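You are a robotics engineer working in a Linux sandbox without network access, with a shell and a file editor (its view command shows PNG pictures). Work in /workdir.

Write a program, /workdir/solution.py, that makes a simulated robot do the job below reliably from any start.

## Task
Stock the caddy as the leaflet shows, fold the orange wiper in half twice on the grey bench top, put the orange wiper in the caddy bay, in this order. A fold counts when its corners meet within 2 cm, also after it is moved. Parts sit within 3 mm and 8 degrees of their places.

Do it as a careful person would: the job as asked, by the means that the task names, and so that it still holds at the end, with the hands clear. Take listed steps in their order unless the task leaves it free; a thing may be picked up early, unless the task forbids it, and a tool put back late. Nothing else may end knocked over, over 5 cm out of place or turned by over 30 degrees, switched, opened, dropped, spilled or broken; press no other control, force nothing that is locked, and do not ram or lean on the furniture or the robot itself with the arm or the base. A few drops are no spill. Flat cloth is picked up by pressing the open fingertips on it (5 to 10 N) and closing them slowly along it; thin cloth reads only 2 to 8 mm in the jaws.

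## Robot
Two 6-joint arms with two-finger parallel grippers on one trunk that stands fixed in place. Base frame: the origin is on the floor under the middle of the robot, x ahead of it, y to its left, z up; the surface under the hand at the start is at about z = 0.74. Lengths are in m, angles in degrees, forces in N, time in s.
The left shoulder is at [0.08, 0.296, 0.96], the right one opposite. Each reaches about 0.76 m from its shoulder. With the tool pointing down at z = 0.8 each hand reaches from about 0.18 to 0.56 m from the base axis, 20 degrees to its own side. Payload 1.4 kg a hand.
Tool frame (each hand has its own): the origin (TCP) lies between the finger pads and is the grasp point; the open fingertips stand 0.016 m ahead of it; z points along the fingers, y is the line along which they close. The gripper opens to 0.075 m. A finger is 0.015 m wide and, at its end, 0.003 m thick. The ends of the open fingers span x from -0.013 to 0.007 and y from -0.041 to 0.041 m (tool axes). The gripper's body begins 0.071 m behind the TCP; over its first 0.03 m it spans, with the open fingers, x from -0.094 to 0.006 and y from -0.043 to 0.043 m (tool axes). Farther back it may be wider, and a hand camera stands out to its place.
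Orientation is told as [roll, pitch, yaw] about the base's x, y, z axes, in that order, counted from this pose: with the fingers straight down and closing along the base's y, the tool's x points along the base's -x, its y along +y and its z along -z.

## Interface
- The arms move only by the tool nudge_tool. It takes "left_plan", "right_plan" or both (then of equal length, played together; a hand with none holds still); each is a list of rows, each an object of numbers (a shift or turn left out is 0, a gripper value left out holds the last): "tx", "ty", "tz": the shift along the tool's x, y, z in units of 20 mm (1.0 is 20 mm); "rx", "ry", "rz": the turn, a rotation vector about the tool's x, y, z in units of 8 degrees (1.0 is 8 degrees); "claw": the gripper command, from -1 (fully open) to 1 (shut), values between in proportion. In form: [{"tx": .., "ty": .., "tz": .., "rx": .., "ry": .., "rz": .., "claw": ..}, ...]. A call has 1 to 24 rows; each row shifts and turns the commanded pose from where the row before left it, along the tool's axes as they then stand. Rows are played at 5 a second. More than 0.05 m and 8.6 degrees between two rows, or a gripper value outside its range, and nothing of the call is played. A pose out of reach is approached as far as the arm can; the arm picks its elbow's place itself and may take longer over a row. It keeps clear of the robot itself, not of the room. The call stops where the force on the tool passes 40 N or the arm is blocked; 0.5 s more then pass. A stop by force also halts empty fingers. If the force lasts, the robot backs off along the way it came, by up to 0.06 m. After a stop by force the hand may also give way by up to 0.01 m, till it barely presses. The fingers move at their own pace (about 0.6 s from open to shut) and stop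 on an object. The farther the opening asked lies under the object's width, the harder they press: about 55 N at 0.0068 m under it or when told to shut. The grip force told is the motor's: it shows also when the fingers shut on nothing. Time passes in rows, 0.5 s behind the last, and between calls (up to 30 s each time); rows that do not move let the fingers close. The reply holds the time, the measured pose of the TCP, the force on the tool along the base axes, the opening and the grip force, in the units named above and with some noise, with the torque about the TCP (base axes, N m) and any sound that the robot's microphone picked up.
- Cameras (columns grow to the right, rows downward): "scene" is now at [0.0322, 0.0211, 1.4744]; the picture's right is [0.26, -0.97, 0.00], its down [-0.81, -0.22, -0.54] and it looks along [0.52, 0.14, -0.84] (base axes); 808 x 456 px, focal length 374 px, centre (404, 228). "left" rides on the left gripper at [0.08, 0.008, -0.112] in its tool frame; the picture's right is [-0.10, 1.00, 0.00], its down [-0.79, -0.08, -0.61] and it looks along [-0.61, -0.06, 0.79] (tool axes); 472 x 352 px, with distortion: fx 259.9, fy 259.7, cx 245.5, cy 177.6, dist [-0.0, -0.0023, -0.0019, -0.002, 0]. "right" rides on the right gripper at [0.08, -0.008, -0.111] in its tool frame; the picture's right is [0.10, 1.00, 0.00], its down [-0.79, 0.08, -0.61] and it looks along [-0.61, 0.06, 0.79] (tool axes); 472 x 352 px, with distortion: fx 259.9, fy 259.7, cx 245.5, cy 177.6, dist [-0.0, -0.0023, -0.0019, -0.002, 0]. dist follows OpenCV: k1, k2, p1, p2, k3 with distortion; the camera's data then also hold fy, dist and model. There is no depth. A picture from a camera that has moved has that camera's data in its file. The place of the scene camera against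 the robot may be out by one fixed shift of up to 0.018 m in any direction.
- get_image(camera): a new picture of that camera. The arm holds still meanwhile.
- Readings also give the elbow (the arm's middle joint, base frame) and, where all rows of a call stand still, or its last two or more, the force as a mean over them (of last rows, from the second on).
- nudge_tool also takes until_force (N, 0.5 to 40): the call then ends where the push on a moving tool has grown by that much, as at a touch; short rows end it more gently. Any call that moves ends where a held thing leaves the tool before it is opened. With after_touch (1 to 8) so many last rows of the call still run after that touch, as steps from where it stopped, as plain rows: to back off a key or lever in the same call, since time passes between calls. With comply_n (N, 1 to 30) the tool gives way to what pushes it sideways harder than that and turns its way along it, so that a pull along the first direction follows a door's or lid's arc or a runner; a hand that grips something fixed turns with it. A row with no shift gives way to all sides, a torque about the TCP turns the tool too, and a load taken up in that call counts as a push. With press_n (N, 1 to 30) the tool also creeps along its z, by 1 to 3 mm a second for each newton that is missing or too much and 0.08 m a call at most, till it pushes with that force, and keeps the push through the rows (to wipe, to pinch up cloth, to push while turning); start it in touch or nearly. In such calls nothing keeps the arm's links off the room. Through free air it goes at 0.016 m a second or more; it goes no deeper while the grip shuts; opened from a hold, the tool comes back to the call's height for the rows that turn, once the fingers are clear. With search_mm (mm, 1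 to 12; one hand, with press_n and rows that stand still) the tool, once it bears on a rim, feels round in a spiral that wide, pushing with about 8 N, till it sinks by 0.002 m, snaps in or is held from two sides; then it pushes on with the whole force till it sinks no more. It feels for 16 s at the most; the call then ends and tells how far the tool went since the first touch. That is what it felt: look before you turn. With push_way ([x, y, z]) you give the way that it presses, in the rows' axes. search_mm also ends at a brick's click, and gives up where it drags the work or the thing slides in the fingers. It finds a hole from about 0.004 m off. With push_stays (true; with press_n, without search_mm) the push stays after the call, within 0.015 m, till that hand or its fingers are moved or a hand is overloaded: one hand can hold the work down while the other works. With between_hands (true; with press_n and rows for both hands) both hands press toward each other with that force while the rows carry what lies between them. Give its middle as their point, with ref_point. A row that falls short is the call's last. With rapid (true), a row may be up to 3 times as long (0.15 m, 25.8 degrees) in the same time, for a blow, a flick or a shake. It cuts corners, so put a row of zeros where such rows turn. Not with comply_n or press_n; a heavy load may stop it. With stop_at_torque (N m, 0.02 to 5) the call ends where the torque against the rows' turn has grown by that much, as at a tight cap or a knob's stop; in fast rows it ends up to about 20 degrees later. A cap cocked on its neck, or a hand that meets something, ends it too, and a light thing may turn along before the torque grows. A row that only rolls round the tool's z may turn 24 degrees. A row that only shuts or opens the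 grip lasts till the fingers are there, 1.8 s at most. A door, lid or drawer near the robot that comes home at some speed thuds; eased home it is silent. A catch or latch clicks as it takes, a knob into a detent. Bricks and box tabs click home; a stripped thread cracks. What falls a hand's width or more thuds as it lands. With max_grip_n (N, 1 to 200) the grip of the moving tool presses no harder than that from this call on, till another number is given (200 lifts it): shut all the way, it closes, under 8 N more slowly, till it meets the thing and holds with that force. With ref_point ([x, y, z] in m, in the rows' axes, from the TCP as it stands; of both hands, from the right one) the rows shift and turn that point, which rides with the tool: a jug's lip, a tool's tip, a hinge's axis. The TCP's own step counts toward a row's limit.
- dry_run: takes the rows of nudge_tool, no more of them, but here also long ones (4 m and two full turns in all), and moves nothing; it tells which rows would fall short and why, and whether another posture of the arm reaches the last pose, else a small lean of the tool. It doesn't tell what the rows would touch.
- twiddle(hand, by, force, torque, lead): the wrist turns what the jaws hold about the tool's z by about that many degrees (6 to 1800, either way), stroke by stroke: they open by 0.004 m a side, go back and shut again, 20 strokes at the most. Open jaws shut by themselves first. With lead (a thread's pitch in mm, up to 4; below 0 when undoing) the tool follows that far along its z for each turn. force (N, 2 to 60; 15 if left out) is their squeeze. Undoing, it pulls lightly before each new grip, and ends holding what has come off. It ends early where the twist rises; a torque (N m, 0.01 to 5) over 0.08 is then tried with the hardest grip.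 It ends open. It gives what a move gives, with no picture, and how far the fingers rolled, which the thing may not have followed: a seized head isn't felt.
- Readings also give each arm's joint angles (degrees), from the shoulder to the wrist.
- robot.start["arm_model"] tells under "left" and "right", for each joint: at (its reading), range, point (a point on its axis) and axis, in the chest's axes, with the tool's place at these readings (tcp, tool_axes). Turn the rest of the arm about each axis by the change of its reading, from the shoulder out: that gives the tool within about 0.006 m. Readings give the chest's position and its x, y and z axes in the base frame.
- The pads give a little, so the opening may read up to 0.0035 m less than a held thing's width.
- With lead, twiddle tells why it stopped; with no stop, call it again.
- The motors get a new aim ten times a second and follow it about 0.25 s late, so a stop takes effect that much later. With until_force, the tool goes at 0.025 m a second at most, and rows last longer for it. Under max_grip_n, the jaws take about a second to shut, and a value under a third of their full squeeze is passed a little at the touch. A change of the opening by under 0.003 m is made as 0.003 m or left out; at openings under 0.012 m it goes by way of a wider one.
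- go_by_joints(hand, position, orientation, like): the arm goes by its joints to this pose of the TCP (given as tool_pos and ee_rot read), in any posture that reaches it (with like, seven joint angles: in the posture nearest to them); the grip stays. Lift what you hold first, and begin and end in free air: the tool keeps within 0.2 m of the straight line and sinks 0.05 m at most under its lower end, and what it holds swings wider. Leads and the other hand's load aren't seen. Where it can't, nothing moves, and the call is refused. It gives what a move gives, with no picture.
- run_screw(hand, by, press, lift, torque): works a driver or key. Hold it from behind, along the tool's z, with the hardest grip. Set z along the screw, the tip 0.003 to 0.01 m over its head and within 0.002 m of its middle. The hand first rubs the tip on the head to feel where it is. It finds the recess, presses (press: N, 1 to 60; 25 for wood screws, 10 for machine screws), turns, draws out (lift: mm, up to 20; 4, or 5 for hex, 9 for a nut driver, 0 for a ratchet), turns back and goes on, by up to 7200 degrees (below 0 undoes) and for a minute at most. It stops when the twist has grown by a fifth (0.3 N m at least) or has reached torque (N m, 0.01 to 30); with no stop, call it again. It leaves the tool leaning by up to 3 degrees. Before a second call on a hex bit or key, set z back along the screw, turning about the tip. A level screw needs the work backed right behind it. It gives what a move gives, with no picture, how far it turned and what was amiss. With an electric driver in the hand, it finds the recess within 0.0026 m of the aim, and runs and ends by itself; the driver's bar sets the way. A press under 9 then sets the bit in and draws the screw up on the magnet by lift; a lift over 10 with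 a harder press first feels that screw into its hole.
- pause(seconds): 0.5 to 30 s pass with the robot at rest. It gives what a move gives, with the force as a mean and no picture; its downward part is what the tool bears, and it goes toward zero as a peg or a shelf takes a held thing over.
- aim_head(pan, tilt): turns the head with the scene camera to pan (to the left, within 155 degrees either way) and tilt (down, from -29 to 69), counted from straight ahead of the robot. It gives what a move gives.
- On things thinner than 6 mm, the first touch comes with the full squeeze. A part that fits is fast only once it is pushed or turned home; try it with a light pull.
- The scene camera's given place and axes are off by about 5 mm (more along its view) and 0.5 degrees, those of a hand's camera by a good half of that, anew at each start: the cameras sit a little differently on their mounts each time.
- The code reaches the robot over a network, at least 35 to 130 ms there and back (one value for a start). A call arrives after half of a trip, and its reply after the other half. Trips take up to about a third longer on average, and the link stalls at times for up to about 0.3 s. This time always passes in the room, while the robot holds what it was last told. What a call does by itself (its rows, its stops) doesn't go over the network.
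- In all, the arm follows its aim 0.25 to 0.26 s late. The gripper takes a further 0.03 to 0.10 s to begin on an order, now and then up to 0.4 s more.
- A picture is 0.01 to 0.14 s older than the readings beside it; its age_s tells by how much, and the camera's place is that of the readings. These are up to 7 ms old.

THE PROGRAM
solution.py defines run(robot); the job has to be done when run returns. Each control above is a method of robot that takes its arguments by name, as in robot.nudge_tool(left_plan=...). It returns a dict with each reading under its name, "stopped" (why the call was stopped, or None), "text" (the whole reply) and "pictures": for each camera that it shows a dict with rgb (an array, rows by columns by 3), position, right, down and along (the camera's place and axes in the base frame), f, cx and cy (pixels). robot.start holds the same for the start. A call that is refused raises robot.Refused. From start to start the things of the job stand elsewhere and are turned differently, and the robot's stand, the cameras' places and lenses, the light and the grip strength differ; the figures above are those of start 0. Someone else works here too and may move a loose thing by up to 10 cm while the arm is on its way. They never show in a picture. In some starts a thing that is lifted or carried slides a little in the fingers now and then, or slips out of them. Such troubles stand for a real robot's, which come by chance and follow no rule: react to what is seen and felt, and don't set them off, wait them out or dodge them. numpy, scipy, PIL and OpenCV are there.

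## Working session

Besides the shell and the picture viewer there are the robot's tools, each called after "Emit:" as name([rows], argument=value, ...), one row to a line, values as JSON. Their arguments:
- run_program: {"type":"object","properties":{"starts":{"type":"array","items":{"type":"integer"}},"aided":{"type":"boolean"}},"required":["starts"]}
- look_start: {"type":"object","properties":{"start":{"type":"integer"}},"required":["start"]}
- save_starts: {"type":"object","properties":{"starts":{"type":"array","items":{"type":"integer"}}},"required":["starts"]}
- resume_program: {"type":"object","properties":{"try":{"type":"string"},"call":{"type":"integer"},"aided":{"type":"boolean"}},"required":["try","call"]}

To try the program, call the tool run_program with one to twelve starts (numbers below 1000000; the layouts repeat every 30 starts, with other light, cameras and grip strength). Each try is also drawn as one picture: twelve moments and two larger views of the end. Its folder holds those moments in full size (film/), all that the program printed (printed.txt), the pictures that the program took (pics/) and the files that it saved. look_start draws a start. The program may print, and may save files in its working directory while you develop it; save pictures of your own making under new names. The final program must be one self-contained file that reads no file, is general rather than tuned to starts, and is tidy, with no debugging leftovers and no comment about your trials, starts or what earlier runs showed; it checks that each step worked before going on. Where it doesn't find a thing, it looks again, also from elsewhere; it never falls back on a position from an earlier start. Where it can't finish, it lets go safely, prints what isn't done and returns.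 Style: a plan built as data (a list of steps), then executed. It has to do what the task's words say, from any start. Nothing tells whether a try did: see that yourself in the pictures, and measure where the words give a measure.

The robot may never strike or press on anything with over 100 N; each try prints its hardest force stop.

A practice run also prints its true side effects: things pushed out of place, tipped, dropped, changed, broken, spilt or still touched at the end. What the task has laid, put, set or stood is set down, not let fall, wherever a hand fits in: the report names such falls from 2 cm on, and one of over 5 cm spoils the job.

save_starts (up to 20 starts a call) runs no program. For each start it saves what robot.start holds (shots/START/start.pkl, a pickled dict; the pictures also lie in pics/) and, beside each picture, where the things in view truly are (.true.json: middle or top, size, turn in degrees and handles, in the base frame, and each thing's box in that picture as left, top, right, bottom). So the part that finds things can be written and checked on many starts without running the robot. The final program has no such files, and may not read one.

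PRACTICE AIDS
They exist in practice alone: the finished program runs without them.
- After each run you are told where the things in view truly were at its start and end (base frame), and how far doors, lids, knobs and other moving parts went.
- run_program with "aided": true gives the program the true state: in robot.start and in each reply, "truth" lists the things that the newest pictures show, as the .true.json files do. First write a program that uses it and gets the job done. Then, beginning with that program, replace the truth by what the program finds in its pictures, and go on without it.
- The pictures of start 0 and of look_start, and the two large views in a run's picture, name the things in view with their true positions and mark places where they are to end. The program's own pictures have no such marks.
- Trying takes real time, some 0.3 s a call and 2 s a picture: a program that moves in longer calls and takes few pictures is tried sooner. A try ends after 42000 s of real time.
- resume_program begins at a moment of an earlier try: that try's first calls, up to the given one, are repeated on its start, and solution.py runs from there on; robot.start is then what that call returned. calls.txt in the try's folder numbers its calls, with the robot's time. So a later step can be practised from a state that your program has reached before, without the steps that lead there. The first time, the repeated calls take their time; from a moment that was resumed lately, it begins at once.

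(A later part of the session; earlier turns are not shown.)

```bash
cd /workdir/dev; wc -l src/*.py; cat src/00_head.py src/10_arm.py
```

```text
   107 src/00_head.py
   307 src/10_arm.py
   105 src/20_view.py
   148 src/25_things.py
   286 src/30_deck.py
   167 src/35_parts.py
   197 src/40_room.py
   212 src/45_survey.py
   309 src/50_stocking.py
   161 src/60_wiper.py
   201 src/62_handling.py
   176 src/64_spreading.py
   325 src/66_folding.py
  2701 total
"""Stock the press care caddy, fold the orange wiper twice and lay it in the caddy's bay.

Lengths are in metres and angles in degrees unless a name says otherwise. A pose is a
4 x 4 matrix in the base frame. The arms' readings are some degrees off, so the program
first fits their errors to pictures of the caddy's deck and then works in corrected poses.
"""

from contextlib import suppress
from dataclasses import dataclass, field, replace
from functools import cached_property, lru_cache, partial
from itertools import permutations, product, repeat

import cv2
import numpy as np
from scipy import ndimage
from scipy.optimize import least_squares
from scipy.spatial.distance import cdist, pdist
from scipy.spatial.transform import Rotation

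BENCH_Z = 0.74
UP = np.array([0.0, 0.0, 1.0])


class Trouble(Exception):
    """A step could not be done."""


# ---------------------------------------------------------------- poses


def pose_of(point, axes=np.eye(3)):
    pose = np.eye(4)
    pose[:3, :3], pose[:3, 3] = axes, point
    return pose


def small_motion(six):
    """The pose given by a shift and a rotation vector in radians."""
    return pose_of(six[:3], Rotation.from_rotvec(six[3:6]).as_matrix())


def turn_about_z(angle):
    return small_motion([0, 0, 0, 0, 0, np.radians(angle)])


def six_of(pose):
    return np.r_[pose[:3, 3], Rotation.from_matrix(pose[:3, :3]).as_rotvec()]


def between(start, end):
    """The end pose as seen from the start pose."""
    return np.linalg.solve(start, end)


def carry(pose, points):
    return np.asarray(points) @ pose[:3, :3].T + pose[:3, 3]


def shifted(pose, by):
    return pose_of(pose[:3, 3] + by, pose[:3, :3])


def blend(start, end, share):
    turn = Rotation.from_matrix(start[:3, :3].T @ end[:3, :3]).as_rotvec()
    axes = start[:3, :3] @ Rotation.from_rotvec(turn * share).as_matrix()
    return pose_of(start[:3, 3] + share * (end[:3, 3] - start[:3, 3]), axes)


def gap(start, end):
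    """Distance and angle between two poses."""
    six = six_of(between(start, end))
    return np.linalg.norm(six[:3]), np.degrees(np.linalg.norm(six[3:]))


def unit(vector):
    vector = np.asarray(vector, float)
    return vector / np.maximum(np.linalg.norm(vector, axis=-1, keepdims=True), 1e-12)


def level(heading):
    """The level unit vector with this heading."""
    angle = np.radians(heading)
    return np.stack([np.cos(angle), np.sin(angle), 0 * angle], -1)


def heading_of(vector):
    return np.degrees(np.arctan2(vector[..., 1], vector[..., 0]))


def wrapped(angle):
    return (angle + 180) % 360 - 180


def at_height(point, z):
    return np.array([point[0], point[1], z])


def tool_axes(heading, lean, roll=0.0):
    """Axes of a tool whose fingers lean from straight down toward a heading."""
    angles = np.stack(np.broadcast_arrays(roll, -np.asarray(lean), heading), -1)
    return Rotation.from_euler("xyz", angles, degrees=True).as_matrix() * [-1, 1, -1]


def tool_pose(point, heading, lean, roll=0.0):
    return pose_of(point, tool_axes(heading, lean, roll))


# ---------------------------------------------------------------- the arms

SIDE = {"left": 1.0, "right": -1.0}
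SHOULDER_OUT, UPPER_ARM, FOREARM, WRIST, HAND, TCP_ASIDE = 0.02, 0.264, 0.2522, 0.074, 0.1666, 0.044
FOREARM_BEND = np.radians(13.76)
JOINT_RANGE = np.array([[-148, 173], [-88, 118], [2, 175], [-88, 88], [2, 178], [-118, 118]], float)
PLAY = 0.16
# For each joint: the angle that its friction makes it trail by, and its stiffness in N m per radian.
FRICTION = np.array([0.22, 0.68, 0.52, 0.25, 0.24, 0.28])
STIFFNESS = np.array([80.0, 80.0, 80.0, 11.0, 11.0, 10.0])
FULL_OPENING = 0.075
FINGER_END = np.array([0.0, 0.0, 0.016])
CAMERA_PLACE = np.array([0.08, 0.0, -0.112])
# A finger from its tip up: z, the x of its sloping edge, its thickness.
FINGER_SHAPE = [(0.014, -0.010, 0.003), (0.005, -0.018, 0.004), (-0.005, -0.027, 0.005), (-0.015, -0.036, 0.007),
                (-0.027, -0.047, 0.012), (-0.040, -0.060, 0.017), (-0.057, -0.090, 0.023)]


def arm_root(hand):
    return np.array([0.06, 0.3 * SIDE[hand], 0.96])


def solve_arm(hand, points, axes):
    """Joint angles for tool points and axes, and the length that the arm has to spare."""
    side = SIDE[hand]
    tool_x, tool_z = axes[..., :, 0], axes[..., :, 2]
    wrist = points - TCP_ASIDE * tool_x - HAND * tool_z - arm_root(hand)
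    swing = heading_of(wrist)
    out, across = level(swing), level(swing + 90)
    pitch = np.arctan2((tool_z * out).sum(-1), tool_z[..., 2] + 0 * swing) % (2 * np.pi)
    far = (wrist * out).sum(-1) - WRIST * np.sin(pitch) - SHOULDER_OUT
    high = wrist[..., 2] - WRIST * np.cos(pitch)
    span = np.hypot(far, high)
    bend = np.arccos(np.clip((span**2 - UPPER_ARM**2 - FOREARM**2) / (2 * UPPER_ARM * FOREARM), -1, 1))
    shoulder = np.arctan2(far, high) - np.arctan2(FOREARM * np.sin(bend), UPPER_ARM + FOREARM * np.cos(bend))
    elbow = bend + FOREARM_BEND
    rest_x = np.cos(pitch)[..., None] * out - np.sin(pitch)[..., None] * UP
    twist = np.arctan2((np.cross(rest_x, tool_x) * tool_z).sum(-1), (rest_x * tool_x).sum(-1))
    sideways = np.pi / 2 + side * np.arcsin(np.clip((tool_z * across).sum(-1), -1, 1))
    angles = [-side * np.radians(swing), shoulder, elbow, pitch - shoulder - elbow, sideways, -side * twist]
    return np.degrees(np.stack(angles, -1)), UPPER_ARM + FOREARM - span


def joints_at(hand, pose):
    return solve_arm(hand, pose[:3, 3], pose[:3, :3])[0]


def arm_points(hand, angles):
    """The shoulder, the elbow and the two wrist points at these joint angles."""
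    out = level(-SIDE[hand] * angles[..., :1])
    pitches = np.cumsum(np.radians(angles[..., 1:4]), -1) - [0, FOREARM_BEND, 0]
    links = (np.sin(pitches)[..., None] * out + np.cos(pitches)[..., None] * UP) * [[UPPER_ARM], [FOREARM], [WRIST]]
    return np.cumsum(np.concatenate([arm_root(hand) + SHOULDER_OUT * out, links], -2), -2)


def pose_at(hand, angles):
    side = SIDE[hand]
    points = arm_points(hand, angles)
    sideways, twist = np.radians(angles[4:])
    along, across = unit(points[3] - points[2]), level(90 - side * angles[0])
    tool_z = np.sin(sideways) * along - side * np.cos(sideways) * across
    rest_x = np.cross(across, along)
    tool_x = np.cos(twist) * rest_x - side * np.sin(twist) * np.cross(tool_z, rest_x)
    axes = np.stack([tool_x, np.cross(tool_z, tool_x), tool_z], 1)
    return pose_of(points[3] + HAND * tool_z + TCP_ASIDE * tool_x, axes)


def hand_balls(hand, opening):
    """Balls that fill the hand, in the tool's frame: rows of x, y, z and radius."""
    balls = []
    for z, far_x, thick in FINGER_SHAPE:
        for x in np.linspace(0.007 - thick / 2, far_x + thick / 2, 2 + int((0.007 - far_x) / 0.014)):
            balls += [(x, side * (opening + thick) / 2, z, thick / 2) for side in (-1, 1)]
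    balls += [(x, y, -0.076, 0.014) for x in (-0.082, -0.044, -0.006) for y in (-0.034, -0.011, 0.011, 0.034)]
    balls += [(-TCP_ASIDE, 0, z, 0.032) for z in (-0.11, -0.14, -0.17)]
    balls += [(x, 0.004 * SIDE[hand], -0.118, 0.008) for x in (0.005, 0.025, 0.045, 0.06)]
    return np.array(balls + [(0.084, 0.008 * SIDE[hand], -0.117, 0.019)])


def lowest_of(pose):
    """The height of the open hand's lowest point."""
    balls = hand_balls("left", FULL_OPENING)
    return (carry(pose, balls[:, :3])[:, 2] - balls[:, 3]).min()


def reading_error(hand, read, errors, slack=0.0):
    """The motion that takes a pose as read to the real one.

    errors holds six joint offsets and the small motion by which the arm's root is off; slack is
    where the first joint stands in its play. The other joints sag under the arm's weight.
    """
    angles = joints_at(hand, read)
    points = arm_points(hand, angles)
    out = (points - points[0]) @ level(-SIDE[hand] * angles[0])
    sag = [slack, 0.45 * out[1:].sum(), 0, 3.8 * (out[3] - out[2]), -0.2 * np.tanh((angles[4] - 90) / 15), 0]
    root = pose_of(arm_root(hand))
    real = root @ small_motion(errors[6:]) @ between(root, pose_at(hand, angles + errors[:6] + sag))
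    return real @ np.linalg.inv(pose_at(hand, angles))


def give_under(hand, angles, force):
    """By how much the joints give way when the fingertips press with a force."""
    tips = [carry(pose_at(hand, angles + turn), FINGER_END) for turn in np.r_[np.zeros((1, 6)), 0.01 * np.eye(6)]]
    return np.degrees((tips[1:] - tips[0]) @ force / np.radians(0.01) / STIFFNESS)


@dataclass
class Arm:
    """What is known of one arm: its readings, its fitted errors and how it is commanded.

    The command lies beyond the aimed joint angles by lag, which overcomes the joints' friction.
    """

    hand: str
    errors: np.ndarray = field(default_factory=lambda: np.zeros(12))
    camera_error: np.ndarray = field(default_factory=lambda: np.eye(4))
    lag: np.ndarray = field(default_factory=lambda: np.zeros(6))
    aim: np.ndarray = None
    command: np.ndarray = None
    read: np.ndarray = None
    angles: np.ndarray = None
    force: np.ndarray = None
    opening: float = FULL_OPENING
    slack: float = 0.0

    def take(self, reply, way=()):
        """Take over the readings after the arm has come along a way of joint angles."""
        roll, pitch, yaw = reply[f"{self.hand}_ee_rot"]
        self.read = tool_pose(reply[f"{self.hand}_tool_pos"], yaw, -pitch, roll)
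        angles = joints_at(self.hand, self.read)
        if self.angles is not None:
            between_ends = [each[0] for each in way if abs(each[0] - angles[0]) > 0.5]
            for change in np.diff([self.angles[0], *between_ends, angles[0]]):
                self.slack = np.clip(self.slack - change, -PLAY, PLAY)
        self.angles = angles
        self.force = np.array(reply.get(f"{self.hand}_mean force", reply[f"{self.hand}_contact_force"]))
        self.opening = reply[f"{self.hand}_opening"]

    def rebase(self, lag):
        """Reckon the command anew from the readings."""
        self.aim, self.lag = self.angles, lag
        self.command = pose_at(self.hand, self.angles + lag)

    def steps(self, poses, forces):
        """For each pose as read: the aim, the lag and the command that presses with a force."""
        aim, lag = self.aim, self.lag
        for pose, force in zip(poses, forces):
            before, aim = aim, joints_at(self.hand, pose)
            lag = np.clip(lag + 10 * (aim - before), np.minimum(lag, -FRICTION), np.maximum(lag, FRICTION))
            give = 0 if force is None else give_under(self.hand, aim, force)
            yield aim, lag, pose_at(self.hand, aim + lag + give)

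    def error_at(self, read):
        return reading_error(self.hand, read, self.errors, self.slack)

    def as_read(self, real):
        read = real
        for _ in range(3):
            read = np.linalg.solve(self.error_at(read), real)
        return read

    def leeway(self, points, axes):
        """The length and the least joint angle that the arm has to spare at real tool points and axes."""
        root = pose_of(arm_root(self.hand))
        back = root @ np.linalg.inv(root @ small_motion(self.errors[6:]))
        angles, spare = solve_arm(self.hand, carry(back, points), back[:3, :3] @ axes)
        lowest, highest = JOINT_RANGE[:, 0] + np.maximum(self.errors[:6], 0), JOINT_RANGE[:, 1] + np.minimum(self.errors[:6], 0)
        return spare, np.minimum(angles - lowest, highest - angles).min(-1)

    def reaches(self, points, axes, spare=0.012, angle=4.0):
        length_left, angle_left = self.leeway(points, axes)
        return (length_left > spare) & (angle_left > angle)

    @property
    def pose(self):
        return self.error_at(self.read) @ self.read

    @property
    def point(self):
        return self.pose[:3, 3]

    @property
    def balls(self):
        return balls_at(self.hand, self.pose, self.opening)


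def claw_for(opening):
    return float(np.clip(1 - 2 * opening / FULL_OPENING, -1, 1))


def row_between(start, end):
    six = six_of(between(start, end))
    values = np.r_[six[:3] / 0.02, np.degrees(six[3:]) / 8]
    return dict(zip(("tx", "ty", "tz", "rx", "ry", "rz"), values.tolist()))


def spread(starts, goals, step, turn):
    """Equally many evenly spaced poses for several hands, from their starts to their goals."""
    gaps = np.array([gap(start, goal) for start, goal in zip(starts, goals)])
    count = max(1, int(np.ceil((gaps / [step, turn]).max() - 1e-6)))
    return [[blend(start, goal, (k + 1) / count) for k in range(count)] for start, goal in zip(starts, goals)]


class Rig:
    """The robot, moved and read in corrected poses."""

    def __init__(self, robot):
        self.robot = robot
        self.arms = {hand: Arm(hand) for hand in SIDE}
        self.scene_error = np.eye(4)
        self.take(robot.start)
        for arm in self.arms.values():
            arm.rebase(arm.lag)

    def take(self, reply, ways=None):
        for hand, arm in self.arms.items():
            arm.take(reply, (ways or {}).get(hand, ()))
        return reply

    def play(self, ways, openings=None, forces=None, rest=0, touching=False, **options):
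        """Take hands through equally many poses as read; tells why it stopped, if it did.

        openings and forces hold, for some of the hands, one value for each pose. The next move
        makes up for what a hand has fallen short by, unless it presses or may be touching something.
        """
        openings, forces = openings or {}, forces or {}
        steps = {hand: list(self.arms[hand].steps(way, forces.get(hand, [None] * len(way)))) for hand, way in ways.items()}
        plans, lasts = {hand: [] for hand in ways}, [self.arms[hand].command for hand in ways]
        for index, commands in enumerate(zip(*([command for _, _, command in each] for each in steps.values()))):
            for hand, last, poses in zip(ways, lasts, spread(lasts, commands, 0.049, 8.5)):
                jaws = {"claw": claw_for(openings[hand][index])} if hand in openings else {}
                plans[hand] += [{**row_between(*pair), **jaws} for pair in zip([last] + poses, poses)]
            lasts = commands
        before = {hand: self.arms[hand].angles for hand in ways}
        total = len(next(iter(plans.values()))) + rest
        for part in np.array_split(np.arange(total), -(-total // 24)):
            rows = {f"{hand}_plan": [(plan + [{}] * rest)[k] for k in part] for hand, plan in plans.items()}
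            reply = self.robot.nudge_tool(**rows, **options)
            stopped = reply["stopped"] or ("out of reach" if "out of reach" in reply["text"] else None)
            if stopped:
                break
        self.take(reply, {hand: [aim for aim, _, _ in each] for hand, each in steps.items() if not stopped})
        for hand, each in steps.items():
            arm = self.arms[hand]
            arm.aim, arm.lag, arm.command = each[-1]
            dbg_move(self, hand, reply, options)  #dbg
            if stopped:
                arm.rebase(np.zeros(6))
            elif hand not in forces and not touching:
                moved = (np.abs(arm.angles - before[hand]) > 0.1) & (np.abs(arm.lag) >= FRICTION)
                lag = np.clip(joints_at(hand, arm.command) - arm.angles, -1.6 * FRICTION, 1.6 * FRICTION)
                arm.rebase(lag + 0.25 * moved * (np.sign(arm.lag) * FRICTION - lag))
        return stopped

    def glide(self, ways, step=0.038, jaws=None, **options):
        """Take hands through equally many poses as read, in steps of a length; jaws tells their openings."""
        fine = {hand: [pose_at(hand, self.arms[hand].aim)] for hand in ways}
        for goals in zip(*ways.values()):
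            for hand, poses in zip(ways, spread([each[-1] for each in fine.values()], goals, step, min(7.0, 400 * step))):
                fine[hand] += poses
        openings = {hand: [opening] * len(fine[hand]) for hand, opening in (jaws or {}).items()}
        return self.play({hand: poses[1:] for hand, poses in fine.items()}, openings, **options)

    def move(self, ways, **options):
        return self.glide({hand: [self.arms[hand].as_read(pose) for pose in way] for hand, way in ways.items()},
                          **options)

    def shift(self, shifts, **options):
        return self.move({hand: [shifted(self.arms[hand].pose, by)] for hand, by in shifts.items()}, **options)

    def settle(self, poses, within=0.001, tries=3, **options):
        """Move hands to poses, and again where they have come to rest beside them."""
        for _ in range(tries):
            off = {hand: [pose] for hand, pose in poses.items()
                   if (np.array(gap(self.arms[hand].pose, pose)) > (within, 0.7)).any()}
            if off:
                halves = {hand: [blend(self.arms[hand].pose, way[0], 0.6)] + way for hand, way in off.items()}
                self.move(halves, **options)

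    def press(self, ways, forces, openings=None, **options):
        """Take hands through poses in touch with something, one row each, while they press with forces."""
        return self.play({hand: [self.arms[hand].as_read(pose) for pose in way] for hand, way in ways.items()},
                         openings, forces, **options)

    def swing(self, goals, **options):
        """Take hands to poses by turning their joints evenly, never sinking below both ends."""
        ways = {}
        for hand, goal in goals.items():
            arm = self.arms[hand]
            last = arm.as_read(goal)
            way = [pose_at(hand, arm.aim + share * (joints_at(hand, last) - arm.aim)) for share in (0.25, 0.5, 0.75)]
            floor = min(lowest_of(arm.read), lowest_of(last))
            ways[hand] = [shifted(pose, UP * max(0, floor - lowest_of(pose))) for pose in way] + [last]
        return self.glide(ways, **options)

    def look(self, camera):
        view = View(self.robot.get_image(camera=camera)["pictures"][camera])
        if camera == "scene":
            view.pose = view.given @ self.scene_error
        else:
            arm = self.arms[camera]
            view.read, view.slack, view.tool, view.opening = arm.read, arm.slack, arm.pose, arm.opening
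            view.pose = arm.error_at(arm.read) @ view.given @ arm.camera_error
        view.arms_in_view = [arm.balls for hand, arm in self.arms.items() if hand != camera]
        dbg_view(self, camera, view)  #dbg
        return view
```

```bash
cd /workdir/dev; cat src/62_handling.py src/66_folding.py
```

```text
# ---------------------------------------------------------------- handling the wiper

PLEAT_OPENING = 0.040
SHUT = 0.0
# Openings of the jaws: empty, the least with a good hold, the most with one ply, the most with any cloth.
EMPTY, THINNEST, ONE_PLY, THICKEST = 0.0002, 0.0008, 0.0031, 0.018


@dataclass
class Pinch:
    """A grip on flat cloth: the place between the open fingertips and the way from the first to the second.

    Fingertips that stand on the cloth draw its top ply into a pleat; on the bench astride a corner they
    gather all plies. The hand moves by drift while its fingers close. facing, if given,
    tells which way round the hand has to stand. The second fingertip stands higher than the first by rise.
    """

    place: np.ndarray
    way: np.ndarray
    opening: float = PLEAT_OPENING
    drift: np.ndarray = field(default_factory=lambda: np.zeros(3))
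    facing: np.ndarray = None
    cost: float = 0.0
    rise: float = 0.0
    weight: float = 7.0

    def at(self, opening):
        return self.place + self.drift * max(1 - opening / self.opening, 0)

    def moved(self, motion):
        turn = motion[:3, :3]
        return replace(self, place=carry(motion, self.place), way=turn @ self.way, drift=turn @ self.drift,
                       facing=None if self.facing is None else turn @ self.facing)


@dataclass
class Hold:
    """A pinch and the hand's heading and lean for it."""

    pinch: Pinch
    heading: float
    lean: float
    cost: float = 0.0

    @property
    def axes(self):
        return tool_axes(self.heading, self.lean)

    def pose(self, opening=FULL_OPENING):
        roll = np.cross(self.pinch.way, UP) * self.pinch.rise / np.clip(opening + 0.003, 0.016, self.pinch.opening)
        return at_tip(self.pinch.at(opening), Rotation.from_rotvec(roll).as_matrix() @ self.axes)

    def moved(self, motion):
        return replace(self, pinch=self.pinch.moved(motion), heading=self.heading + heading_of(motion[:3, 0]))


def tips(rig, hands=SIDE):
    return {hand: tip_of(rig.arms[hand].pose) for hand in hands}


def holds_for(room, hand, pinch):
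    """The ways in which a hand can take a pinch, each with the arm's balls there."""
    holds = [Hold(replace(pinch, facing=level(heading)), heading, lean, pinch.cost + (lean / 25) ** 2)
             for heading in wrapped(heading_of(pinch.way) + np.array([-90, 90])) for lean in range(-20, 56, 5)
             if pinch.facing is None or pinch.facing @ level(heading) > -1e-6]
    poses = np.array([[hold.pose(), hold.pose(0), shifted(hold.pose(), 0.04 * UP)] for hold in holds])
    points, axes = poses[..., :3, 3], poses[..., :3, :3]
    fits = room.arms[hand].reaches(points, axes, 0.012, 5).all(1)
    twists = wrapped(heading_of(axes[..., 1]) - 90 - heading_of(points - arm_root(hand)))
    balls = [arm_balls(hand, points[:, k], axes[:, k], pinch.opening * (k != 1)) for k in range(poses.shape[1])]
    costs = crowding(np.min([room.clearance(each) for each in balls], 0), 0.015) + ((twists / 70) ** 4).max(1)
    return [(replace(holds[k], cost=holds[k].cost + costs[k]), [(middles[k], radii) for middles, radii in balls])
            for k in np.flatnonzero(fits & (costs < 100))]


def best_holds(room, pinches, idle=None):
    """The cheapest holds, out of several pinches for each hand, that keep the arms apart; and their cost.

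    idle holds the balls of an arm that stays where it is.
    """
    options = [[option for pinch in some for option in holds_for(room, hand, pinch)] for hand, some in pinches.items()]
    choices = [(sum(hold.cost for hold, _ in each), *zip(*each)) for each in product(*options)]
    best, least = None, 200
    for cost, holds, balls in sorted(choices, key=lambda choice: choice[0]):
        if cost < least:
            cost += crowding(min(map(balls_apart, balls[0], repeat(idle) if idle else balls[1])) - 0.012, 0.025)
        if cost < least:
            best, least = dict(zip(pinches, holds)), cost
    return best, least


def choose_holds(room, pinches, idle=None):
    holds, cost = best_holds(room, pinches, idle)
    if holds is None:
        raise Trouble("the hands cannot take the wiper where it lies")
    dbg('chosen', round(cost, 1), [(round(h.heading), h.lean, h.pinch.place[:2]) for h in holds.values()])  #dbg
    return holds


def hover_over(rig, room, holds, height, opening=None):
    travel(rig, room, {hand: shifted(hold.pose(), height * UP) for hand, hold in holds.items()},
           jaws={hand: opening or hold.pinch.opening for hand, hold in holds.items()})


def touch_down(rig, poses, weights):
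    """Bring fingertips straight down until they press with their weights; returns how far off they are."""
    rig.settle({hand: shifted(pose, 0.009 * UP) for hand, pose in poses.items()}, within=0.002, step=0.02)
    rig.press({hand: [shifted(pose, z * UP) for z in (0.006, 0.003, 0.001, 0, 0)] for hand, pose in poses.items()},
              {hand: [-share * weights[hand] * UP for share in (0, 0, 0, 0.5, 1)] for hand in poses})
    misses = {hand: tips(rig)[hand] - tip_of(pose) for hand, pose in poses.items()}
    dbg('touch', {hand: (np.round(1e3 * misses[hand], 1), rig.arms[hand].force) for hand in poses})  #dbg
    return {hand: np.clip(miss, (-0.01, -0.01, -0.004), (0.01, 0.01, 0.03)) for hand, miss in misses.items()}


def lift_off(rig, weights, height=0.025, opening=None):
    """Take the weights off the fingertips before they rise, so that they do not skid."""
    rises, shares = (0, 0, 0.003, 0.01, height), (0.6, 0.2, 0, 0, 0)
    rig.press({hand: [shifted(rig.arms[hand].pose, rise * UP) for rise in rises] for hand in weights},
              {hand: [-share * weight * UP for share in shares] for hand, weight in weights.items()},
              None if opening is None else dict.fromkeys(weights, [opening] * len(rises)))


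def pinch_up(rig, holds):
    """Press the fingertips on the cloth, close them along it and lift; returns the holds that caught it, as they came about."""
    weights = {hand: hold.pinch.weight for hand, hold in holds.items()}
    misses = touch_down(rig, {hand: hold.pose() for hand, hold in holds.items()}, weights)
    for until, push in ((0.014, 3.3), (SHUT, 1.6)):
        for _ in range(3):
            count = int(max(max(rig.arms[hand].opening for hand in holds) - until, 0) / 0.0036) + 1
            openings = {hand: line(rig.arms[hand].opening, until, count) for hand in holds}
            ways = {hand: [shifted(hold.pose(each), misses[hand]) if hold.pinch.drift.any() else hold.pose() for each in openings[hand]]
                    for hand, hold in holds.items()}
            forces = {hand: [push * unit(hold.pinch.drift) - weights[hand] * UP] * count for hand, hold in holds.items()}
            if not rig.press(ways, forces, openings):
                break
    lift_off(rig, weights, opening=SHUT)
    [rig.look(hand) for hand in holds]; W('closed')  #dbg
    dbg('closed', [rig.arms[hand].opening for hand in holds])  #dbg
    return {hand: hold.moved(pose_of(at_height(misses[hand], 0))) for hand, hold in holds.items()
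            if THINNEST <= rig.arms[hand].opening < THICKEST}


def close_on(rig, holds):
    caught = pinch_up(rig, holds)
    if len(caught) < len(holds):
        raise Trouble("the fingers did not catch the wiper")
    return caught


def lead_wiper(rig, room, tracks, ends, shares=None, step=0.025, **options):
    """Lead fingertips along equally long lists of points while the hands turn toward end axes."""
    wishes = {}
    for hand, track in tracks.items():
        start = rig.arms[hand].pose
        end = at_tip(track[-1], ends[hand])
        shares = line(0, 1, len(track)) if shares is None else shares
        wishes[hand] = [at_tip(point, turning(hand, start, end, share)) for point, share in zip(track, shares)]
    follow(rig, room, wishes, step=step, **options)
    if any(rig.arms[hand].opening < EMPTY for hand in tracks):
        raise Trouble("the wiper slipped out of the fingers")


def line(start, end, count):
    return np.linspace(start, end, count + 1)[1:]


def carry_wiper(rig, room, tops, axes, **options):
    """Lift the held cloth and bring the fingertips to their tops, turning it on the way."""
    starts = tips(rig, tops)
    first, last = (np.mean(list(each.values()), 0) for each in (starts, tops))
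    shares = line(0, 1, 10)
    late, early = np.clip(1.6 * shares - 0.6, 0, 1), np.minimum(2 * shares, 1)
    across, up = (late, early) if last[2] > first[2] + 0.05 else (shares, shares**3)
    middles = first + (last - first) * np.c_[across, across, up]
    tracks = {}
    for hand in tops:
        out, goal = starts[hand] - first, tops[hand] - last
        turns = heading_of(out) + wrapped(heading_of(goal) - heading_of(out)) * across
        spans = line(np.linalg.norm(out[:2]), np.linalg.norm(goal[:2]), len(shares))
        tracks[hand] = middles + level(turns) * spans[:, None] + shares[:, None] * goal[2] * UP
    lead_wiper(rig, room, tracks, axes, across, step=0.03, rest=3, **options)


def span_of(rig):
    return np.linalg.norm(np.subtract(*tips(rig).values()))


def park(rig, room, hands=SIDE):
    travel(rig, room, {hand: park_pose(hand) for hand in hands})


def let_go(rig, room, hands=SIDE):
    """Bring held cloth down well within the bench's edge, open the hands and take them out of the way."""
    holding = {hand: tip for hand, tip in tips(rig, hands).items() if rig.arms[hand].opening < THICKEST and tip[2] > WIPER_Z + 0.035}
    with suppress(Trouble):
        if holding:
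            inward = max(room.front + 0.15 - min(tip[0] for tip in holding.values()), 0) * level(0)
            tracks = {hand: [tip + inward / 2, *line(tip + inward, at_height(tip + inward, WIPER_Z + 0.02), 4)] for hand, tip in holding.items()}
            lead_wiper(rig, room, tracks, {hand: rig.arms[hand].pose[:3, :3] for hand in holding})
    rig.shift(dict.fromkeys(hands, 0.003 * UP), jaws=dict.fromkeys(hands, PLEAT_OPENING), rest=2)
    park(rig, room, hands)
# ---------------------------------------------------------------- folding the wiper

HALF_SIDE = WIPER_SIDE / 2
TAUT, GATHER_DEPTH = 0.003, {1: 0.032, 2: 0.036, 4: 0.044}
# Stations of a held edge: how far it is inward of its place, and how high.
DRAWING = [(0.292, 0.303), (0.231, 0.256), (0.165, 0.216), (0.099, 0.161), (0.05, 0.099), (0.017, 0.047), (0, 0.008)]
TRAILING = [(0.215, 0.165), (0.19, 0.128), (0.15, 0.112), (0.11, 0.095), (0.07, 0.068), (0.03, 0.035), (0, 0.012)]
INTO_BAY = [(0.15, 0.175), (0.15, 0.14), (0.12, 0.122), (0.085, 0.095), (0.05, 0.066), (0.02, 0.04), (0, 0.02)]
FLIPPING = [([(0.225, 0.045), (0.195, 0.078), (0.15, 0.098), (0.1, 0.09)], 15), ([(0.055, 0.06)], 30), ([(0.025, 0.04), (0.008, 0.026), (0, 0.014)], 45)]
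END_GAP, SHORT, OUTWARD = 0.045, 0.038, 0.005
CORNER_OPENING = 0.036
MATCHED = (0.009, 0.011, 0.014, 0.017)


@dataclass
class Hem:
    """An edge of the wiper with a corner for each hand. The cloth lies ahead of it, or behind it if it is mirrored."""

    corners: dict
    mirrored: bool = False

    @classmethod
    def near(cls, outline, heading=180):
        """The side of a four-sided outline that faces a heading."""
        return cls({hand: outline.frame[(outline.frame @ level(heading - 45 * side)).argmax()] for hand, side in SIDE.items()})

    @classmethod
    def running(cls, corner, heading, length, mirrored=False):
        return cls({"left": corner, "right": corner + length * level(heading)}, mirrored)

    @property
    def middle(self):
        return np.mean(list(self.corners.values()), 0)

    @property
    def length(self):
        return np.linalg.norm(self.corners["right"] - self.corners["left"])

    @property
    def along(self):
        return unit(self.corners["right"] - self.corners["left"])

    @property
    def inward(self):
        return np.cross(UP, self.along) * (-1 if self.mirrored else 1)


def smooth_hem(outline, far, depth, within):
    """The near or far hem, if it has its full length and the cloth lies smooth for a depth behind it."""
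    for left, right in permutations(outline.corners, 2):
        hem = Hem({"left": left.point, "right": right.point}, far)
        offsets = (outline.points[outline.sure] - hem.middle) @ np.c_[hem.along, hem.inward]
        along, inward = offsets[offsets[:, 1] < depth].T
        flaws = [abs(hem.length - WIPER_SIDE), left.blunt, right.blunt, np.abs(np.minimum(HALF_SIDE - np.abs(along), inward)).max()]
        if hem.along[1] < -0.75 and max(flaws) < 0.1: dbg('hem', far, np.round(flaws, 3), round(outline.area / WIPER_SIDE**2, 2))  #dbg
        if hem.along[1] < -0.75 and max(flaws) < within:
            return hem


def near_hem(outline, within=0.02):
    return smooth_hem(outline, False, 0.04, within)


def gather(edge, inward, facing, plies):
    """A pinch that takes all plies at a point of an edge: one fingertip pins them, the other sweeps along the bench."""
    opening = GATHER_DEPTH[plies] + 0.008
    place = at_height(edge + (opening / 2 - 0.008) * inward, BENCH_Z + 0.0005 + 0.0008 * plies)
    return Pinch(place, inward, opening, inward * opening / 2, facing, rise=0.0024 * plies - 0.001, weight=4.5)


def edge_gathers(hem, hand, inset):
    inside = SIDE[hand] * hem.along
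    return [gather(hem.corners[hand] + (gap + inset) * inside, hem.inward, facing * inside, 1) for facing, gap in ((1, 0.006), (-1, 0.021))]


def middle_pleats(line, hand):
    """Pleats that raise the end of a line across the cloth."""
    inside = SIDE[hand] * line.along
    return [Pinch(line.corners[hand] + gap * inside, level(heading_of(line.inward) + turn), facing=facing * inside, cost=(turn / 10) ** 2)
            for facing, gap in ((1, 0.01), (-1, 0.024)) for turn in (0, -15, 15, -30, 30) if facing == SIDE[hand]]


def hem_holds(room, hem, pinches_at):
    """Holds for both hands at the ends of an edge, or None."""
    if hem is None or min(corner[0] for corner in hem.corners.values()) < room.front + 0.008:
        return None
    holds, cost = best_holds(room, {hand: pinches_at(hem, hand) for hand in SIDE})
    dbg('chosen', cost, holds and [(round(h.heading), h.lean) for h in holds.values()])  #dbg
    return holds if cost < 40 else None


def ends_on(outline, line):
    """A line across the cloth, with its ends on the outline."""
    along, across = ((outline.points - line.middle) @ np.c_[line.along, line.inward]).T
    ends = {hand: along[(np.abs(across) < 0.015) & (side * along < 0)] for hand, side in SIDE.items()}
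    return Hem({hand: line.middle + line.along * np.median(np.r_[each, 0]) for hand, each in ends.items()})


def middle_line(room, outline):
    """The line across the middle of the open cloth, measured from the hem that trailed, and the holds for its ends; or None."""
    hem = room.trailed is not None and smooth_hem(outline, room.trailed == 0, HALF_SIDE + 0.02, 0.023)
    if hem:
        middle = ends_on(outline, Hem({hand: corner + HALF_SIDE * hem.inward - 0.014 * level(0) for hand, corner in hem.corners.items()}))
        holds = hem_holds(room, middle, middle_pleats)
        return holds and (middle, holds)


def lies_flat(room, outline):
    """Whether the cloth lies open and square, where the hands can take it."""
    return bool(outline.area > 0.83 * WIPER_SIDE**2 and middle_line(room, outline))


def lies_halved(room, outline, within=0.022):
    return bool(outline.misfit(HALF_SIDE + 0.005, WIPER_SIDE) < within and Hem.near(outline).length > 1.5 * HALF_SIDE)


def lies_quartered(room, outline, within=0.03):
    return outline.misfit(HALF_SIDE, HALF_SIDE) < within


def lies_in_bay(room, outline, within=0.025):
    offsets = carry(np.linalg.inv(room.caddy), outline.points) - BAY_MIDDLE
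    return lies_quartered(room, outline, within) and np.abs(offsets[:, :2]).max() < BAY_HALF + 0.008


def corner_offsets(outline, hem, corner, depth, within=0.025):
    """How far inward of a hem's expected corner its edge and, for a depth, its side show; None for what is hidden."""
    offsets = (outline.points[outline.sure] - hem.corners[corner]) @ np.c_[hem.inward, SIDE[corner] * hem.along]
    found = [None, None]
    for axis, last in enumerate((0.075, depth)):
        run = offsets[:, 1 - axis] - (found[0] or 0)
        near = (np.abs(offsets[:, axis]) < within) & (run > 0.006) & (run < last)
        if near.sum() > 10:
            found[axis] = np.median(offsets[near, axis])
    dbg('edge off', corner, found)  #dbg
    return found


def sight_edge(rig, edge, within=0.025, depth=0.045):
    """The edge with its corners where the hands' cameras show them."""
    corners = {}
    for hand, corner in edge.corners.items():
        across, along = corner_offsets(Outline(rig.look(hand), corner), edge, hand, depth, within)
        corners[hand] = corner + (across or 0) * edge.inward + (along or 0) * SIDE[hand] * edge.along
    return replace(edge, corners=corners)


def take_hem(rig, room, hem, holds, sighted=True):
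    """Take an edge, sighted again from close by; tells the holds and where each lies from its corner, along the edge and inward."""
    if holds is None:
        raise Trouble("the hands cannot take the wiper where it lies")
    hover_over(rig, room, holds, 0.04)
    seen = sight_edge(rig, hem) if sighted else hem
    holds = close_on(rig, {hand: hold.moved(pose_of(seen.corners[hand] - hem.corners[hand])) for hand, hold in holds.items()})
    offsets = {hand: (hold.pinch.at(0) - seen.corners[hand]) @ np.c_[seen.along, seen.inward] for hand, hold in holds.items()}
    return holds, {hand: offset - [SIDE[hand] * TAUT, 0] for hand, offset in offsets.items()}


def hinged(along):
    """The stiffness of hands that turn most easily about an edge."""
    return np.r_[6 - 5.5 * along[:2] ** 2, 3]


def tracks_over(place, offsets, stations):
    """Ways for both hands through stations: distances inward of their places on an edge, and heights."""
    return {hand: place.corners[hand] + offset @ [place.along, place.inward] + np.asarray(stations) @ [place.inward, UP] for hand, offset in offsets.items()}


def axes_of(holds):
    return {hand: hold.axes for hand, hold in holds.items()}


def hang_and_lay(rig, room, hem, axes, offsets, place, stations):
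    """Lift a held edge to the first station over a place and go through the others; tells the hands' axes for that place."""
    turn = turn_about_z(wrapped(heading_of(place.along) - heading_of(hem.along)))
    axes, tracks = {hand: turn[:3, :3] @ each for hand, each in axes.items()}, tracks_over(place, offsets, stations)
    carry_wiper(rig, room, {hand: track[0] for hand, track in tracks.items()}, axes, stiffness=hinged(unit(hem.along + place.along)))
    rig.look('scene'); W('hanging'); ST('hang')  #dbg
    lead_wiper(rig, room, {hand: track[1:] for hand, track in tracks.items()}, axes, stiffness=hinged(place.along))
    return axes


def open_along(rig, way, weight, opening=0.04, hands=SIDE):
    """Open the hands while they move along a way by half of their opening, and lift them."""
    [rig.look(hand) for hand in hands]; ST('down')  #dbg
    openings = line(0.003, opening, 8)
    rig.press({hand: [shifted(rig.arms[hand].pose, each / 2 * way) for each in openings] for hand in hands},
              dict.fromkeys(hands, [weight * (0.7 * way - UP)] * len(openings)), dict.fromkeys(hands, openings))
    lift_off(rig, dict.fromkeys(hands, weight), 0.045)


def draw_back(rig, room, near, holds):
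    """Hang the open cloth from its near hem and lay it out toward the robot."""
    place = Hem.running(working_corner(room) + [0.006, 0.015, 0], -92, WIPER_SIDE)
    holds, offsets = take_hem(rig, room, near, holds)
    axes = hang_and_lay(rig, room, near, axes_of(holds), offsets, place, DRAWING)
    ends = tracks_over(place, offsets, [0, BENCH_Z - WIPER_Z])
    touch_down(rig, {hand: at_tip(end, axes[hand]) for hand, end in ends.items()}, dict.fromkeys(SIDE, 3.0))
    open_along(rig, -place.inward, 3.0)
    room.trailed = 0


def turn_over(rig, room, near, holds):
    """Hang the open cloth from its near hem and lay it out away from the robot, so that the other hem comes near."""
    place = Hem.running(working_corner(room) + [0.31, -0.005, 0.012], -90, min(near.length + 0.025, WIPER_SIDE), mirrored=True)
    holds, offsets = take_hem(rig, room, near, holds)
    hang_and_lay(rig, room, near, axes_of(holds), offsets, place, DRAWING)
    let_go(rig, room)
    room.trailed = 180


def fold_first(rig, room, outline):
    """Lift the cloth by its middle line until the halves hang, and lay them down with their corners toward the robot."""
    middle, holds = middle_line(room, outline)
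    place = Hem.running(working_corner(room) + [0.15, -0.015, 0], -90, WIPER_SIDE, mirrored=True)
    holds, offsets = take_hem(rig, room, middle, holds, sighted=False)
    hang_and_lay(rig, room, middle, axes_of(holds), offsets, place, TRAILING)
    open_along(rig, -place.inward, 0.0)
    room.lowest = {}


def corner_pleats(hem, corners):
    """Pleats along a hem that take the top ply alone, near its corners."""
    ways = {hand: SIDE[hand] * hem.along for hand in corners}
    return {hand: [Pinch(corner + 0.016 * hem.inward + (0.012 + CORNER_OPENING / 2) * ways[hand], ways[hand], CORNER_OPENING,
                         ways[hand] * CORNER_OPENING / 2, hem.inward, weight=6.0)] for hand, corner in corners.items()}


def move_corners(rig, room, holds, shifts):
    """Pinch up corners of the top ply, shift them, and smooth the pleats out again."""
    hover_over(rig, room, holds, 0.025)
    holds = {hand: hold.moved(pose_of(shifts[hand])) for hand, hold in pinch_up(rig, holds).items()}
    if holds:
        tracks = {hand: [hold.pinch.at(0) + 0.022 * UP - shifts[hand] / 2, hold.pinch.at(0) + 0.015 * UP] for hand, hold in holds.items()}
        lead_wiper(rig, room, tracks, axes_of(holds), step=0.012)
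        weights, openings = dict.fromkeys(holds, 6.0), line(0.003, CORNER_OPENING + 0.004, 10)
        misses = touch_down(rig, {hand: hold.pose(0) for hand, hold in holds.items()}, weights)
        rig.press({hand: [shifted(hold.pose(0), misses[hand] - each / 2 * hold.pinch.way) for each in openings] for hand, hold in holds.items()},
                  {hand: [-3 * hold.pinch.way - weights[hand] * UP] * len(openings) for hand, hold in holds.items()},
                  dict.fromkeys(holds, openings))
        lift_off(rig, weights, 0.035)


def match_corners(rig, room, outline, hands, plies):
    """Bring the top ply's near corners onto the ones that show below them, or that did so before."""
    hem, z = Hem.near(outline), room.floor(outline.middle) + 0.001 * plies
    idle = None if "right" in hands else rig.arms["right"].balls
    corners = {hand: at_height(hem.corners[hand], z) for hand in hands}
    views = choose_holds(room, corner_pleats(hem, corners), idle)
    for within in MATCHED:
        hover_over(rig, room, views, 0.045, FULL_OPENING)
        tops, shifts, worst = {}, {}, 0
        for hand, corner in corners.items():
            tops[hand], tip = ply_corners(rig.look(hand), corner, np.array([hem.inward, SIDE[hand] * hem.along]))
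            shown = [tip] if np.linalg.norm(tip - tops[hand]) > 0.006 else []
            below = [room.lowest.get(hand, tip), *shown][1 - plies:]
            room.lowest[hand] = below[0]
            shifts[hand] = at_height(np.mean(below, 0) - tops[hand], 0) + 0.003 * hem.inward
            worst = max(worst, pdist([tops[hand], *below]).max())
        dbg_plies(hem, z, tops, shifts, worst, room)  #dbg
        if worst < within:
            return
        if worst < 0.08 and within != MATCHED[-1]:
            move_corners(rig, room, choose_holds(room, corner_pleats(hem, tops), idle), shifts)
    raise Trouble("the wiper's corners do not meet")


def sight_corner(rig, hem, corner, within=0.025, depth=0.045):
    """The edge moved to where the right hand's camera shows one of its corners."""
    across, along = corner_offsets(Outline(rig.look("right"), hem.corners[corner]), hem, corner, depth, within)
    shift = (across or 0) * hem.inward + (along or 0) * SIDE[corner] * hem.along
    return replace(hem, corners={each: point + shift for each, point in hem.corners.items()})


def take_right_edge(rig, room, outline, gap, plies):
    """Gather the cloth's right edge at a gap from its near corner; tells the hand's axes and the gap as it came about."""
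    edge = Hem.near(outline, -90)
    pinch = gather(edge.corners["left"] + gap * edge.along, edge.inward, edge.along, plies)
    holds = choose_holds(room, {"right": [pinch]}, rig.arms["left"].balls)
    hover_over(rig, room, holds, 0.04)
    seen = sight_corner(rig, edge, "left")
    hold = close_on(rig, {"right": holds["right"].moved(pose_of(seen.middle - edge.middle))})["right"]
    return hold.axes, (hold.pinch.at(0) - seen.corners["left"]) @ edge.along


def rolled(axes, angle):
    """Axes of a hand that has turned about the edge that it holds, its back toward the right."""
    return Rotation.from_rotvec(angle * level(heading_of(axes[:, 1]) - 90), degrees=True).as_matrix() @ axes


def slip_off(rig, opening):
    """Open the right hand with its lower finger at rest, and draw it back, out from under the edge that it held."""
    rig.look('right'); ST('down')  #dbg
    _, across, ahead = rig.arms["right"].pose[:3, :3].T
    rig.shift({"right": opening / 2 * across * np.sign(across[2])}, jaws={"right": opening}, rest=2)
    rig.shift({"right": -0.06 * ahead}, step=0.012)


def fold_second(rig, room, outline):
    """Take the doubled cloth's right end and bring it over onto the left one."""
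    goal = Hem.near(outline, 90)
    axes, gap = take_right_edge(rig, room, outline, END_GAP, 2)
    for stations, roll in FLIPPING:
        track = goal.corners["right"] - (gap - OUTWARD) * goal.along + (np.array(stations) + [SHORT, 0]) @ [goal.inward, UP]
        lead_wiper(rig, room, {"right": track}, {"right": rolled(axes, -roll)}, stiffness=hinged(goal.along), step=0.02, rest=2)
        rig.look('scene'); W('flip')  #dbg
        if stations is not FLIPPING[-1][0]:
            goal = sight_corner(rig, goal, "right", 0.025, 0.03)
    rig.settle({"right": at_tip(track[-1], rig.arms["right"].pose[:3, :3])}, within=0.003, tries=1)
    dbg('aims', goal.corners["right"], track[-1], tips(rig))  #dbg
    slip_off(rig, 0.016)


def stow_wiper(rig, room, outline):
    """Hang the folded cloth from its second crease and lay it out in the bay, from left to right."""
    edge = Hem.near(outline, -90)
    axes, gap = take_right_edge(rig, room, outline, edge.length / 2 - 0.01, 4)
    place = Hem.running(at_height(carry(room.caddy, BAY_MIDDLE + [-edge.length / 2, -0.045, 0]), BAY_Z), heading_of(room.caddy[:3, 0]), edge.length)
    axes = {"right": rolled(turn_about_z(heading_of(place.along) - heading_of(edge.along))[:3, :3] @ axes, 35)}
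    track = place.corners["left"] + gap * place.along + np.array(INTO_BAY) @ [place.inward, UP]
    carry_wiper(rig, room, {"right": track[0]}, axes, stiffness=hinged(place.along))
    rig.look('scene'); rig.look('right'); W('hanging'); ST('hang')  #dbg
    lead_wiper(rig, room, {"right": track[1:]}, axes, stiffness=hinged(place.along), step=0.02)
    slip_off(rig, 0.04)
    room.lowest = {}
```

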